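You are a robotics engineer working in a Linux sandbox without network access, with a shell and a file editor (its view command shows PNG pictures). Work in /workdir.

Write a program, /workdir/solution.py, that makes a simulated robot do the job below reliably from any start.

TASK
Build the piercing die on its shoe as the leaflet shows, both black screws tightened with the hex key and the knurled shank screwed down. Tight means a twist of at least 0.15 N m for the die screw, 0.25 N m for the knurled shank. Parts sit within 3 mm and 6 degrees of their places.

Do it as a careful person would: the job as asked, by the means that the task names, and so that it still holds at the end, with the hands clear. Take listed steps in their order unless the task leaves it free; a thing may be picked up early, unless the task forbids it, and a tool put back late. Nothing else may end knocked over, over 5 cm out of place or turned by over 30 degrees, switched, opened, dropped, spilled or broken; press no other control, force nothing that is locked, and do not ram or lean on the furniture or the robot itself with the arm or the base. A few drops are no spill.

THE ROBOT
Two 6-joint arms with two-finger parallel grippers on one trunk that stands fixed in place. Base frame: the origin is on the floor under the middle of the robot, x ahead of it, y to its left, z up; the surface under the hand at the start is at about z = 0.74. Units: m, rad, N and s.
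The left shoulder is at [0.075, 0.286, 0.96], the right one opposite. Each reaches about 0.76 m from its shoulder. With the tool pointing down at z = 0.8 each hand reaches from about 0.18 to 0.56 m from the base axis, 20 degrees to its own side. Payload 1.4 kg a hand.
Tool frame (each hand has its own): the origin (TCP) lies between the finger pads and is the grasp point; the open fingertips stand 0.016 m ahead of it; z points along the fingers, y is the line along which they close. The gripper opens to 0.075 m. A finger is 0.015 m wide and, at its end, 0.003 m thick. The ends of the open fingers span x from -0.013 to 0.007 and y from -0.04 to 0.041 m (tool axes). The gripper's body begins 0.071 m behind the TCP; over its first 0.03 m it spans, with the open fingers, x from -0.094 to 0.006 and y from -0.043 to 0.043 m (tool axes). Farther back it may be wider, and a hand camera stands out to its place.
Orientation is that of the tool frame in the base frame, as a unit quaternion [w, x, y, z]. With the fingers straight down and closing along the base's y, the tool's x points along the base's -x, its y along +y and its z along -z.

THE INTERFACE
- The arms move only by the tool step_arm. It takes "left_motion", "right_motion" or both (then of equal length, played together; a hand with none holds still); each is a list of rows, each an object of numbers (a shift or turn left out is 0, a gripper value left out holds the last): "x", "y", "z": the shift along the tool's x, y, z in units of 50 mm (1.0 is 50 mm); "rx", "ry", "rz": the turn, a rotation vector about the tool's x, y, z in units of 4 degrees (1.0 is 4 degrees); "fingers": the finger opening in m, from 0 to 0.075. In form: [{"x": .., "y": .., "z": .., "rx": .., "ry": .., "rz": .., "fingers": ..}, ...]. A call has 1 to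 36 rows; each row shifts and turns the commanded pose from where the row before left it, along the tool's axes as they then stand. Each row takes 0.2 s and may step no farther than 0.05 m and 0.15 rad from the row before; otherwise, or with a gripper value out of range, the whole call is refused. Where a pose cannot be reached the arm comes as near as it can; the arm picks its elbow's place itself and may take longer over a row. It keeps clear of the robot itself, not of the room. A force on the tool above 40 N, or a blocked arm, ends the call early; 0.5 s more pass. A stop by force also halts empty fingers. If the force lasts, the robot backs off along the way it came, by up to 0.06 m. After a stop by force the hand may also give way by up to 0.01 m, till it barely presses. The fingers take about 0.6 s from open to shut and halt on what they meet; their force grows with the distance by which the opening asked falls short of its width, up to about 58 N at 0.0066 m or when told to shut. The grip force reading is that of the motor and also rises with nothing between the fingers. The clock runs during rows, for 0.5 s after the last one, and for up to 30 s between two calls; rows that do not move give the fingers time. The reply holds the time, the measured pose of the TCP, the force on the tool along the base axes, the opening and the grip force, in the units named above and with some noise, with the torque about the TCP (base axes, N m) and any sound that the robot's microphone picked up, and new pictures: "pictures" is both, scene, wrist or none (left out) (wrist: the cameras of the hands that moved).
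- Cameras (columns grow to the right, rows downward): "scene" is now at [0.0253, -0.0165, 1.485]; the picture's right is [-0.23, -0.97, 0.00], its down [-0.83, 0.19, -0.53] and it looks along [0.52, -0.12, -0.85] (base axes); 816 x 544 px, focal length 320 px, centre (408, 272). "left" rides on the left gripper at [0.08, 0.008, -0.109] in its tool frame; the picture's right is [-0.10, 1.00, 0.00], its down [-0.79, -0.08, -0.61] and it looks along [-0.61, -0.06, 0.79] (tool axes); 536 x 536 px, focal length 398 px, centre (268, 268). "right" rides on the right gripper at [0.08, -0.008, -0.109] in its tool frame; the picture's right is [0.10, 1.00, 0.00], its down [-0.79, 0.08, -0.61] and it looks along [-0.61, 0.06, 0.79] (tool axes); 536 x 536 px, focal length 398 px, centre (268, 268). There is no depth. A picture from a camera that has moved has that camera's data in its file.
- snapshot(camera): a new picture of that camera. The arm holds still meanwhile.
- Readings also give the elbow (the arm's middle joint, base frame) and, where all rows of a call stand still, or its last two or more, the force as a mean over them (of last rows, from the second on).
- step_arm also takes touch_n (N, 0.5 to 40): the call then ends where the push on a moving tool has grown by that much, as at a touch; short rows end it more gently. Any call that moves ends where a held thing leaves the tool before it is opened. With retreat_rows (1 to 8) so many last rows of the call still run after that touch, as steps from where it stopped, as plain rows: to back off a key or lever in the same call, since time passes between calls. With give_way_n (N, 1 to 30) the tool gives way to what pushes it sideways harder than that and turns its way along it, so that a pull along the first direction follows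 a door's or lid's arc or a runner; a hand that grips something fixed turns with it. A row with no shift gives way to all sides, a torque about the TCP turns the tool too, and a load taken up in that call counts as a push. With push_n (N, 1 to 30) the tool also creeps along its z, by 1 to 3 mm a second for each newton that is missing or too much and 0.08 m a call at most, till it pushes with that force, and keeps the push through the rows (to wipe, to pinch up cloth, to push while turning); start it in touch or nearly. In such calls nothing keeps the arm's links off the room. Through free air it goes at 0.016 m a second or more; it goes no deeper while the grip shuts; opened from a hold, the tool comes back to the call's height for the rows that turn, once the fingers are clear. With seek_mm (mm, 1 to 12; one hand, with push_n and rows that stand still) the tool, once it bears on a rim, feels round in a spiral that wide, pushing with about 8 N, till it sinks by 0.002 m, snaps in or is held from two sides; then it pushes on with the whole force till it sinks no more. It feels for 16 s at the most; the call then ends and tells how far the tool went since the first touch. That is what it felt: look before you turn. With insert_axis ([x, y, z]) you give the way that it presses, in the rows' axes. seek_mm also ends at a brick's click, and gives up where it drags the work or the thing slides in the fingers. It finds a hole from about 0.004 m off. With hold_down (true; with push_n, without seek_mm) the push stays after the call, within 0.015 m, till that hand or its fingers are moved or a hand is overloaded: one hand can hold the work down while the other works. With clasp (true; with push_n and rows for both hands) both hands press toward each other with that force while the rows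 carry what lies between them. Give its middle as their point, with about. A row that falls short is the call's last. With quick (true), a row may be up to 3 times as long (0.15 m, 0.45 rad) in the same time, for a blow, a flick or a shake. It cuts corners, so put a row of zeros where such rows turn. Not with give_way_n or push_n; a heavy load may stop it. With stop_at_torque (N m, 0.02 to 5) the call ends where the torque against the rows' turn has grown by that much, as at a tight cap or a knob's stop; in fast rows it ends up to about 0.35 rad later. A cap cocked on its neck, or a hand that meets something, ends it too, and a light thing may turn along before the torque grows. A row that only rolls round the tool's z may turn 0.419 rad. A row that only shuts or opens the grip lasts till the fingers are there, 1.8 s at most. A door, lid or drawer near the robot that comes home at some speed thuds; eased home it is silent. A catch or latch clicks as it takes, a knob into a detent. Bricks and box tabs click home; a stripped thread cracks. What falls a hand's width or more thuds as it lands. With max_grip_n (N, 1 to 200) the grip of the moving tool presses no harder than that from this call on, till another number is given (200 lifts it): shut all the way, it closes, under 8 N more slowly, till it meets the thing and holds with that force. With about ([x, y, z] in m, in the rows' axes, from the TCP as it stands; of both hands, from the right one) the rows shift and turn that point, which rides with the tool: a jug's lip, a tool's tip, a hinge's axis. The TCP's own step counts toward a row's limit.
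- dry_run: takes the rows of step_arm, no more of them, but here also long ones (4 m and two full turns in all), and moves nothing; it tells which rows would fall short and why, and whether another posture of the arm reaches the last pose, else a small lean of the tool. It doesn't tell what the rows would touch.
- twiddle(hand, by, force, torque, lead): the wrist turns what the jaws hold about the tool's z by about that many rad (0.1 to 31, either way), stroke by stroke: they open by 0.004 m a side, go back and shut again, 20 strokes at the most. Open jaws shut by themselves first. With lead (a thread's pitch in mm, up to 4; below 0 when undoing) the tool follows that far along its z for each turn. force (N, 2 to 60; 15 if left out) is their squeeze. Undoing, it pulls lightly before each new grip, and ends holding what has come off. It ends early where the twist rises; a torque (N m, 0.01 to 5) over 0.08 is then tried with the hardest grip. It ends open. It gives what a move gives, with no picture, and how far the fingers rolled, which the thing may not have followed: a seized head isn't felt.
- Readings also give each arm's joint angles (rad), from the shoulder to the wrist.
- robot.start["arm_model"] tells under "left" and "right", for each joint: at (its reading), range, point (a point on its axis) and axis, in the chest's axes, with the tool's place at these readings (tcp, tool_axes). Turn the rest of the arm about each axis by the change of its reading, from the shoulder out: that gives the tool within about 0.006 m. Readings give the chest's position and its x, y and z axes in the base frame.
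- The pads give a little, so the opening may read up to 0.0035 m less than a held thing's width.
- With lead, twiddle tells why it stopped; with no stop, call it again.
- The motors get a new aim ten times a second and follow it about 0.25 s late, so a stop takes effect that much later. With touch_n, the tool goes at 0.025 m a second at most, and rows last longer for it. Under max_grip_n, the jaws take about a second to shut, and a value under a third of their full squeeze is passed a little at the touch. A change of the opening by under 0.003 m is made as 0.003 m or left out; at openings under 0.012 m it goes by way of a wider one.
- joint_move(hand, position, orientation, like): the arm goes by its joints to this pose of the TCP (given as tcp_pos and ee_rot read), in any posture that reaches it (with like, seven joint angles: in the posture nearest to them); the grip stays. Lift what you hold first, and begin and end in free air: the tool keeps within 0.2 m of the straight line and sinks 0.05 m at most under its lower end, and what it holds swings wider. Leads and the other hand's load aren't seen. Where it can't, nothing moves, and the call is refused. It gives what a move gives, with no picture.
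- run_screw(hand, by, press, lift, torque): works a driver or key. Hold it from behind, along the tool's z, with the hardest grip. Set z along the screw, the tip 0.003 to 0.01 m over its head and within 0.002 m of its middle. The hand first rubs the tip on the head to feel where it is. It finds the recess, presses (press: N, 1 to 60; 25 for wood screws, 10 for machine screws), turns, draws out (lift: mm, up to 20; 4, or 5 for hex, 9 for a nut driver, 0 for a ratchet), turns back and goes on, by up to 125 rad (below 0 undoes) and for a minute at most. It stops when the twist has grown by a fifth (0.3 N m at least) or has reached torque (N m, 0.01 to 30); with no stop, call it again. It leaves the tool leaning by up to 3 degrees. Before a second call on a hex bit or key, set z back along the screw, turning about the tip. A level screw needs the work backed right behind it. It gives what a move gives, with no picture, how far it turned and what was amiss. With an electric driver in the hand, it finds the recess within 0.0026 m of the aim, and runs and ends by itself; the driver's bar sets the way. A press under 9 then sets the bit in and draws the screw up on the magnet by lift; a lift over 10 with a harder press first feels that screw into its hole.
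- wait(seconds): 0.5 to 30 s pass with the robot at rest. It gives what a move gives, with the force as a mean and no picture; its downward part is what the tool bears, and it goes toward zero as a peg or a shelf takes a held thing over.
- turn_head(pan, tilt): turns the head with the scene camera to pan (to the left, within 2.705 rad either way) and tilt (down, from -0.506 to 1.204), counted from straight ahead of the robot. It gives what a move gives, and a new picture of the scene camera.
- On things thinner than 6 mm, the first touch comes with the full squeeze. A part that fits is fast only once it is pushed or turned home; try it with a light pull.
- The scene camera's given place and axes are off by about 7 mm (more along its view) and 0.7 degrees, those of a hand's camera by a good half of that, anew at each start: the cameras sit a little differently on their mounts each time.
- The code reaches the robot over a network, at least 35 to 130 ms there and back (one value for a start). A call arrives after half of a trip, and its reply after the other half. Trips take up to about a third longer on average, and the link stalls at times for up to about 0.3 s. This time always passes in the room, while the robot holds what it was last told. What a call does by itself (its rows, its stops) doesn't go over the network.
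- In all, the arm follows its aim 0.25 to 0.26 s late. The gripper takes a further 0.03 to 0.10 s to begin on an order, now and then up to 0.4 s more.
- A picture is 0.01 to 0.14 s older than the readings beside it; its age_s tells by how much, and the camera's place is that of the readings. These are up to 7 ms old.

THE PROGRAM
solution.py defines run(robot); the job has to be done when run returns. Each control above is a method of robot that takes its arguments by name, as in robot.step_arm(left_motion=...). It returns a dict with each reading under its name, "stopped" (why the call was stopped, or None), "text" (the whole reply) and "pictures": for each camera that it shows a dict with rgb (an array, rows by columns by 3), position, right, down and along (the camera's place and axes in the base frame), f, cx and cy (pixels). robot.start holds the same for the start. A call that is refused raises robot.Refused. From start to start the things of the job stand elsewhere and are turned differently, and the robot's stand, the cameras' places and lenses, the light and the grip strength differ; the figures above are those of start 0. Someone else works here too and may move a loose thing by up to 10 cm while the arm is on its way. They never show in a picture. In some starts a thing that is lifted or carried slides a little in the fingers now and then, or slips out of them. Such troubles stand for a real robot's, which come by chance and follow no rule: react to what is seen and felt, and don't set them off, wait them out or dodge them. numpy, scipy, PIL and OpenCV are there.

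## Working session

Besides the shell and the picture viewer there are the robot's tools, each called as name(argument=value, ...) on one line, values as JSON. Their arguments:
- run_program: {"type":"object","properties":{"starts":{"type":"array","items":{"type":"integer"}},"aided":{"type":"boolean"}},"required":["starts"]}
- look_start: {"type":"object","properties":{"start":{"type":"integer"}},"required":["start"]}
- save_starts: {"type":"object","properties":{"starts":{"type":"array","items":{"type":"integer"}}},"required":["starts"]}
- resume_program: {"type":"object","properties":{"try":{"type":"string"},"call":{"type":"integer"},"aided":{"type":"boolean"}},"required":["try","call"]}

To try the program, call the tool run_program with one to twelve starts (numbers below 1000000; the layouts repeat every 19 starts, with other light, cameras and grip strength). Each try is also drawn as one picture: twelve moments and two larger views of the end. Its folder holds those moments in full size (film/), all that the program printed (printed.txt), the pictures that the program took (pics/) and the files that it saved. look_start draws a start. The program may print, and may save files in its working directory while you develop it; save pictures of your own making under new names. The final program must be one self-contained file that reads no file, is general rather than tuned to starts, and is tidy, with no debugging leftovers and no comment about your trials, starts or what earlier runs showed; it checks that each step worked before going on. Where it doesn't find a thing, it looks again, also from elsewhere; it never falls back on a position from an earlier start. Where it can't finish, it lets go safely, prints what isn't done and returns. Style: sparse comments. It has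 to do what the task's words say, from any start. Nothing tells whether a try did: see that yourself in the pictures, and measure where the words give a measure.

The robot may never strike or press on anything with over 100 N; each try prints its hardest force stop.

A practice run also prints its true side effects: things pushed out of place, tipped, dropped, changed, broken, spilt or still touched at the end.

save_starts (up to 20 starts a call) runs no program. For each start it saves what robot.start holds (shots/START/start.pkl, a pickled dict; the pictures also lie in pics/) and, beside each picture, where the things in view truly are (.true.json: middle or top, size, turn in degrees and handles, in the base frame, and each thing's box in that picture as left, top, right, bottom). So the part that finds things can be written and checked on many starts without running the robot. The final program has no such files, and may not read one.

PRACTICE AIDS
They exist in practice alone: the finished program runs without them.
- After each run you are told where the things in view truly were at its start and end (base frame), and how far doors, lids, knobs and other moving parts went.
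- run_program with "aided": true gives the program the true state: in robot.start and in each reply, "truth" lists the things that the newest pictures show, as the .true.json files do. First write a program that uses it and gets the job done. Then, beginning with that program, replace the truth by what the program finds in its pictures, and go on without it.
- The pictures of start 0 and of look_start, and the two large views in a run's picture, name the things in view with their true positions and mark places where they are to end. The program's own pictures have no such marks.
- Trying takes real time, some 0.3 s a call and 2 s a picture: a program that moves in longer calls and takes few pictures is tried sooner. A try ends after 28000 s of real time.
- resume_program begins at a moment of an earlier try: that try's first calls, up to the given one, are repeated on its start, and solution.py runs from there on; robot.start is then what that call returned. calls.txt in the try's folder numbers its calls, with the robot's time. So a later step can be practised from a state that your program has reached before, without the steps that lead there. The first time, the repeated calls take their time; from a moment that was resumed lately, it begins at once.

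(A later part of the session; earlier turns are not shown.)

View /workdir/v/a.png

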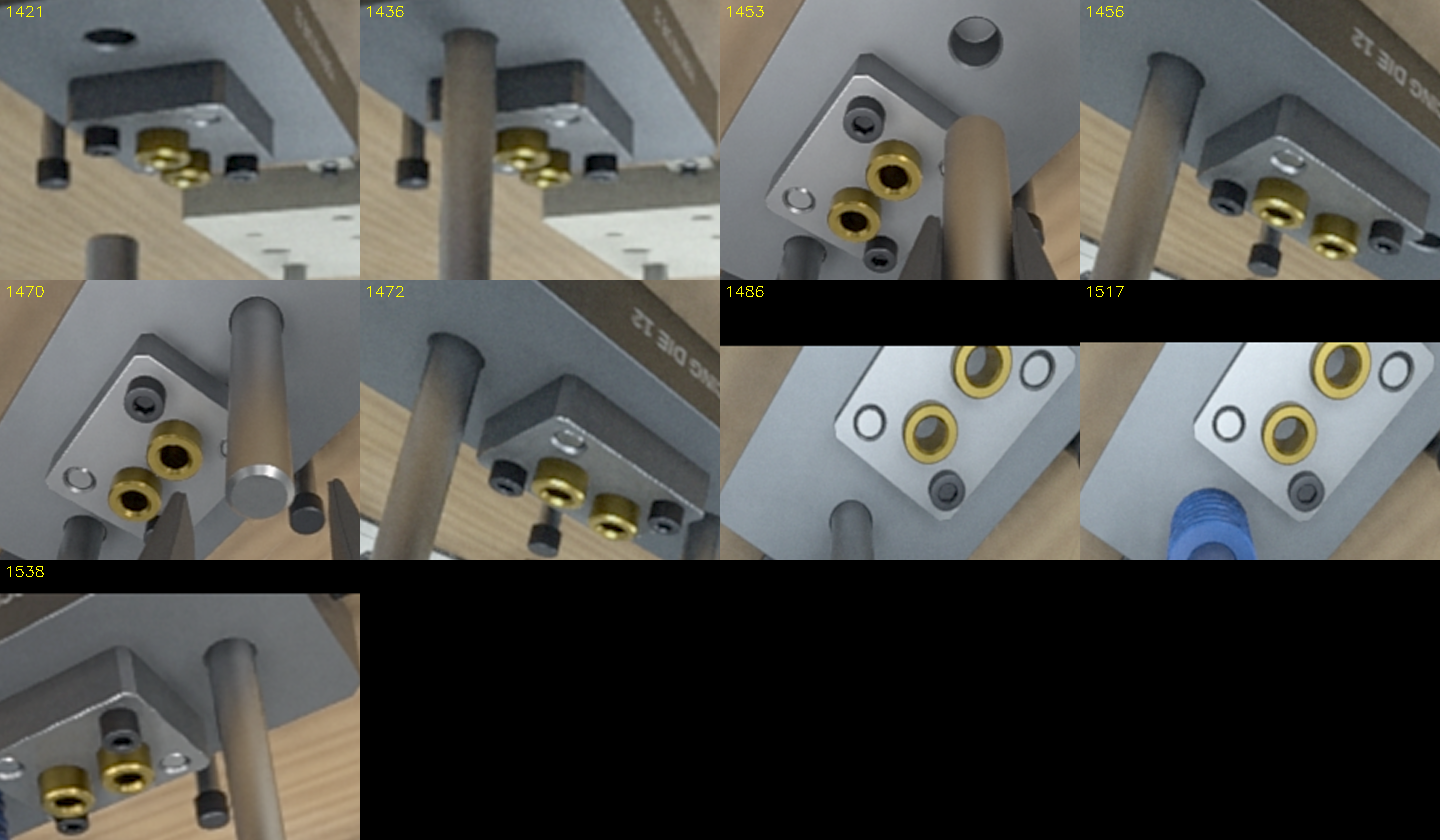

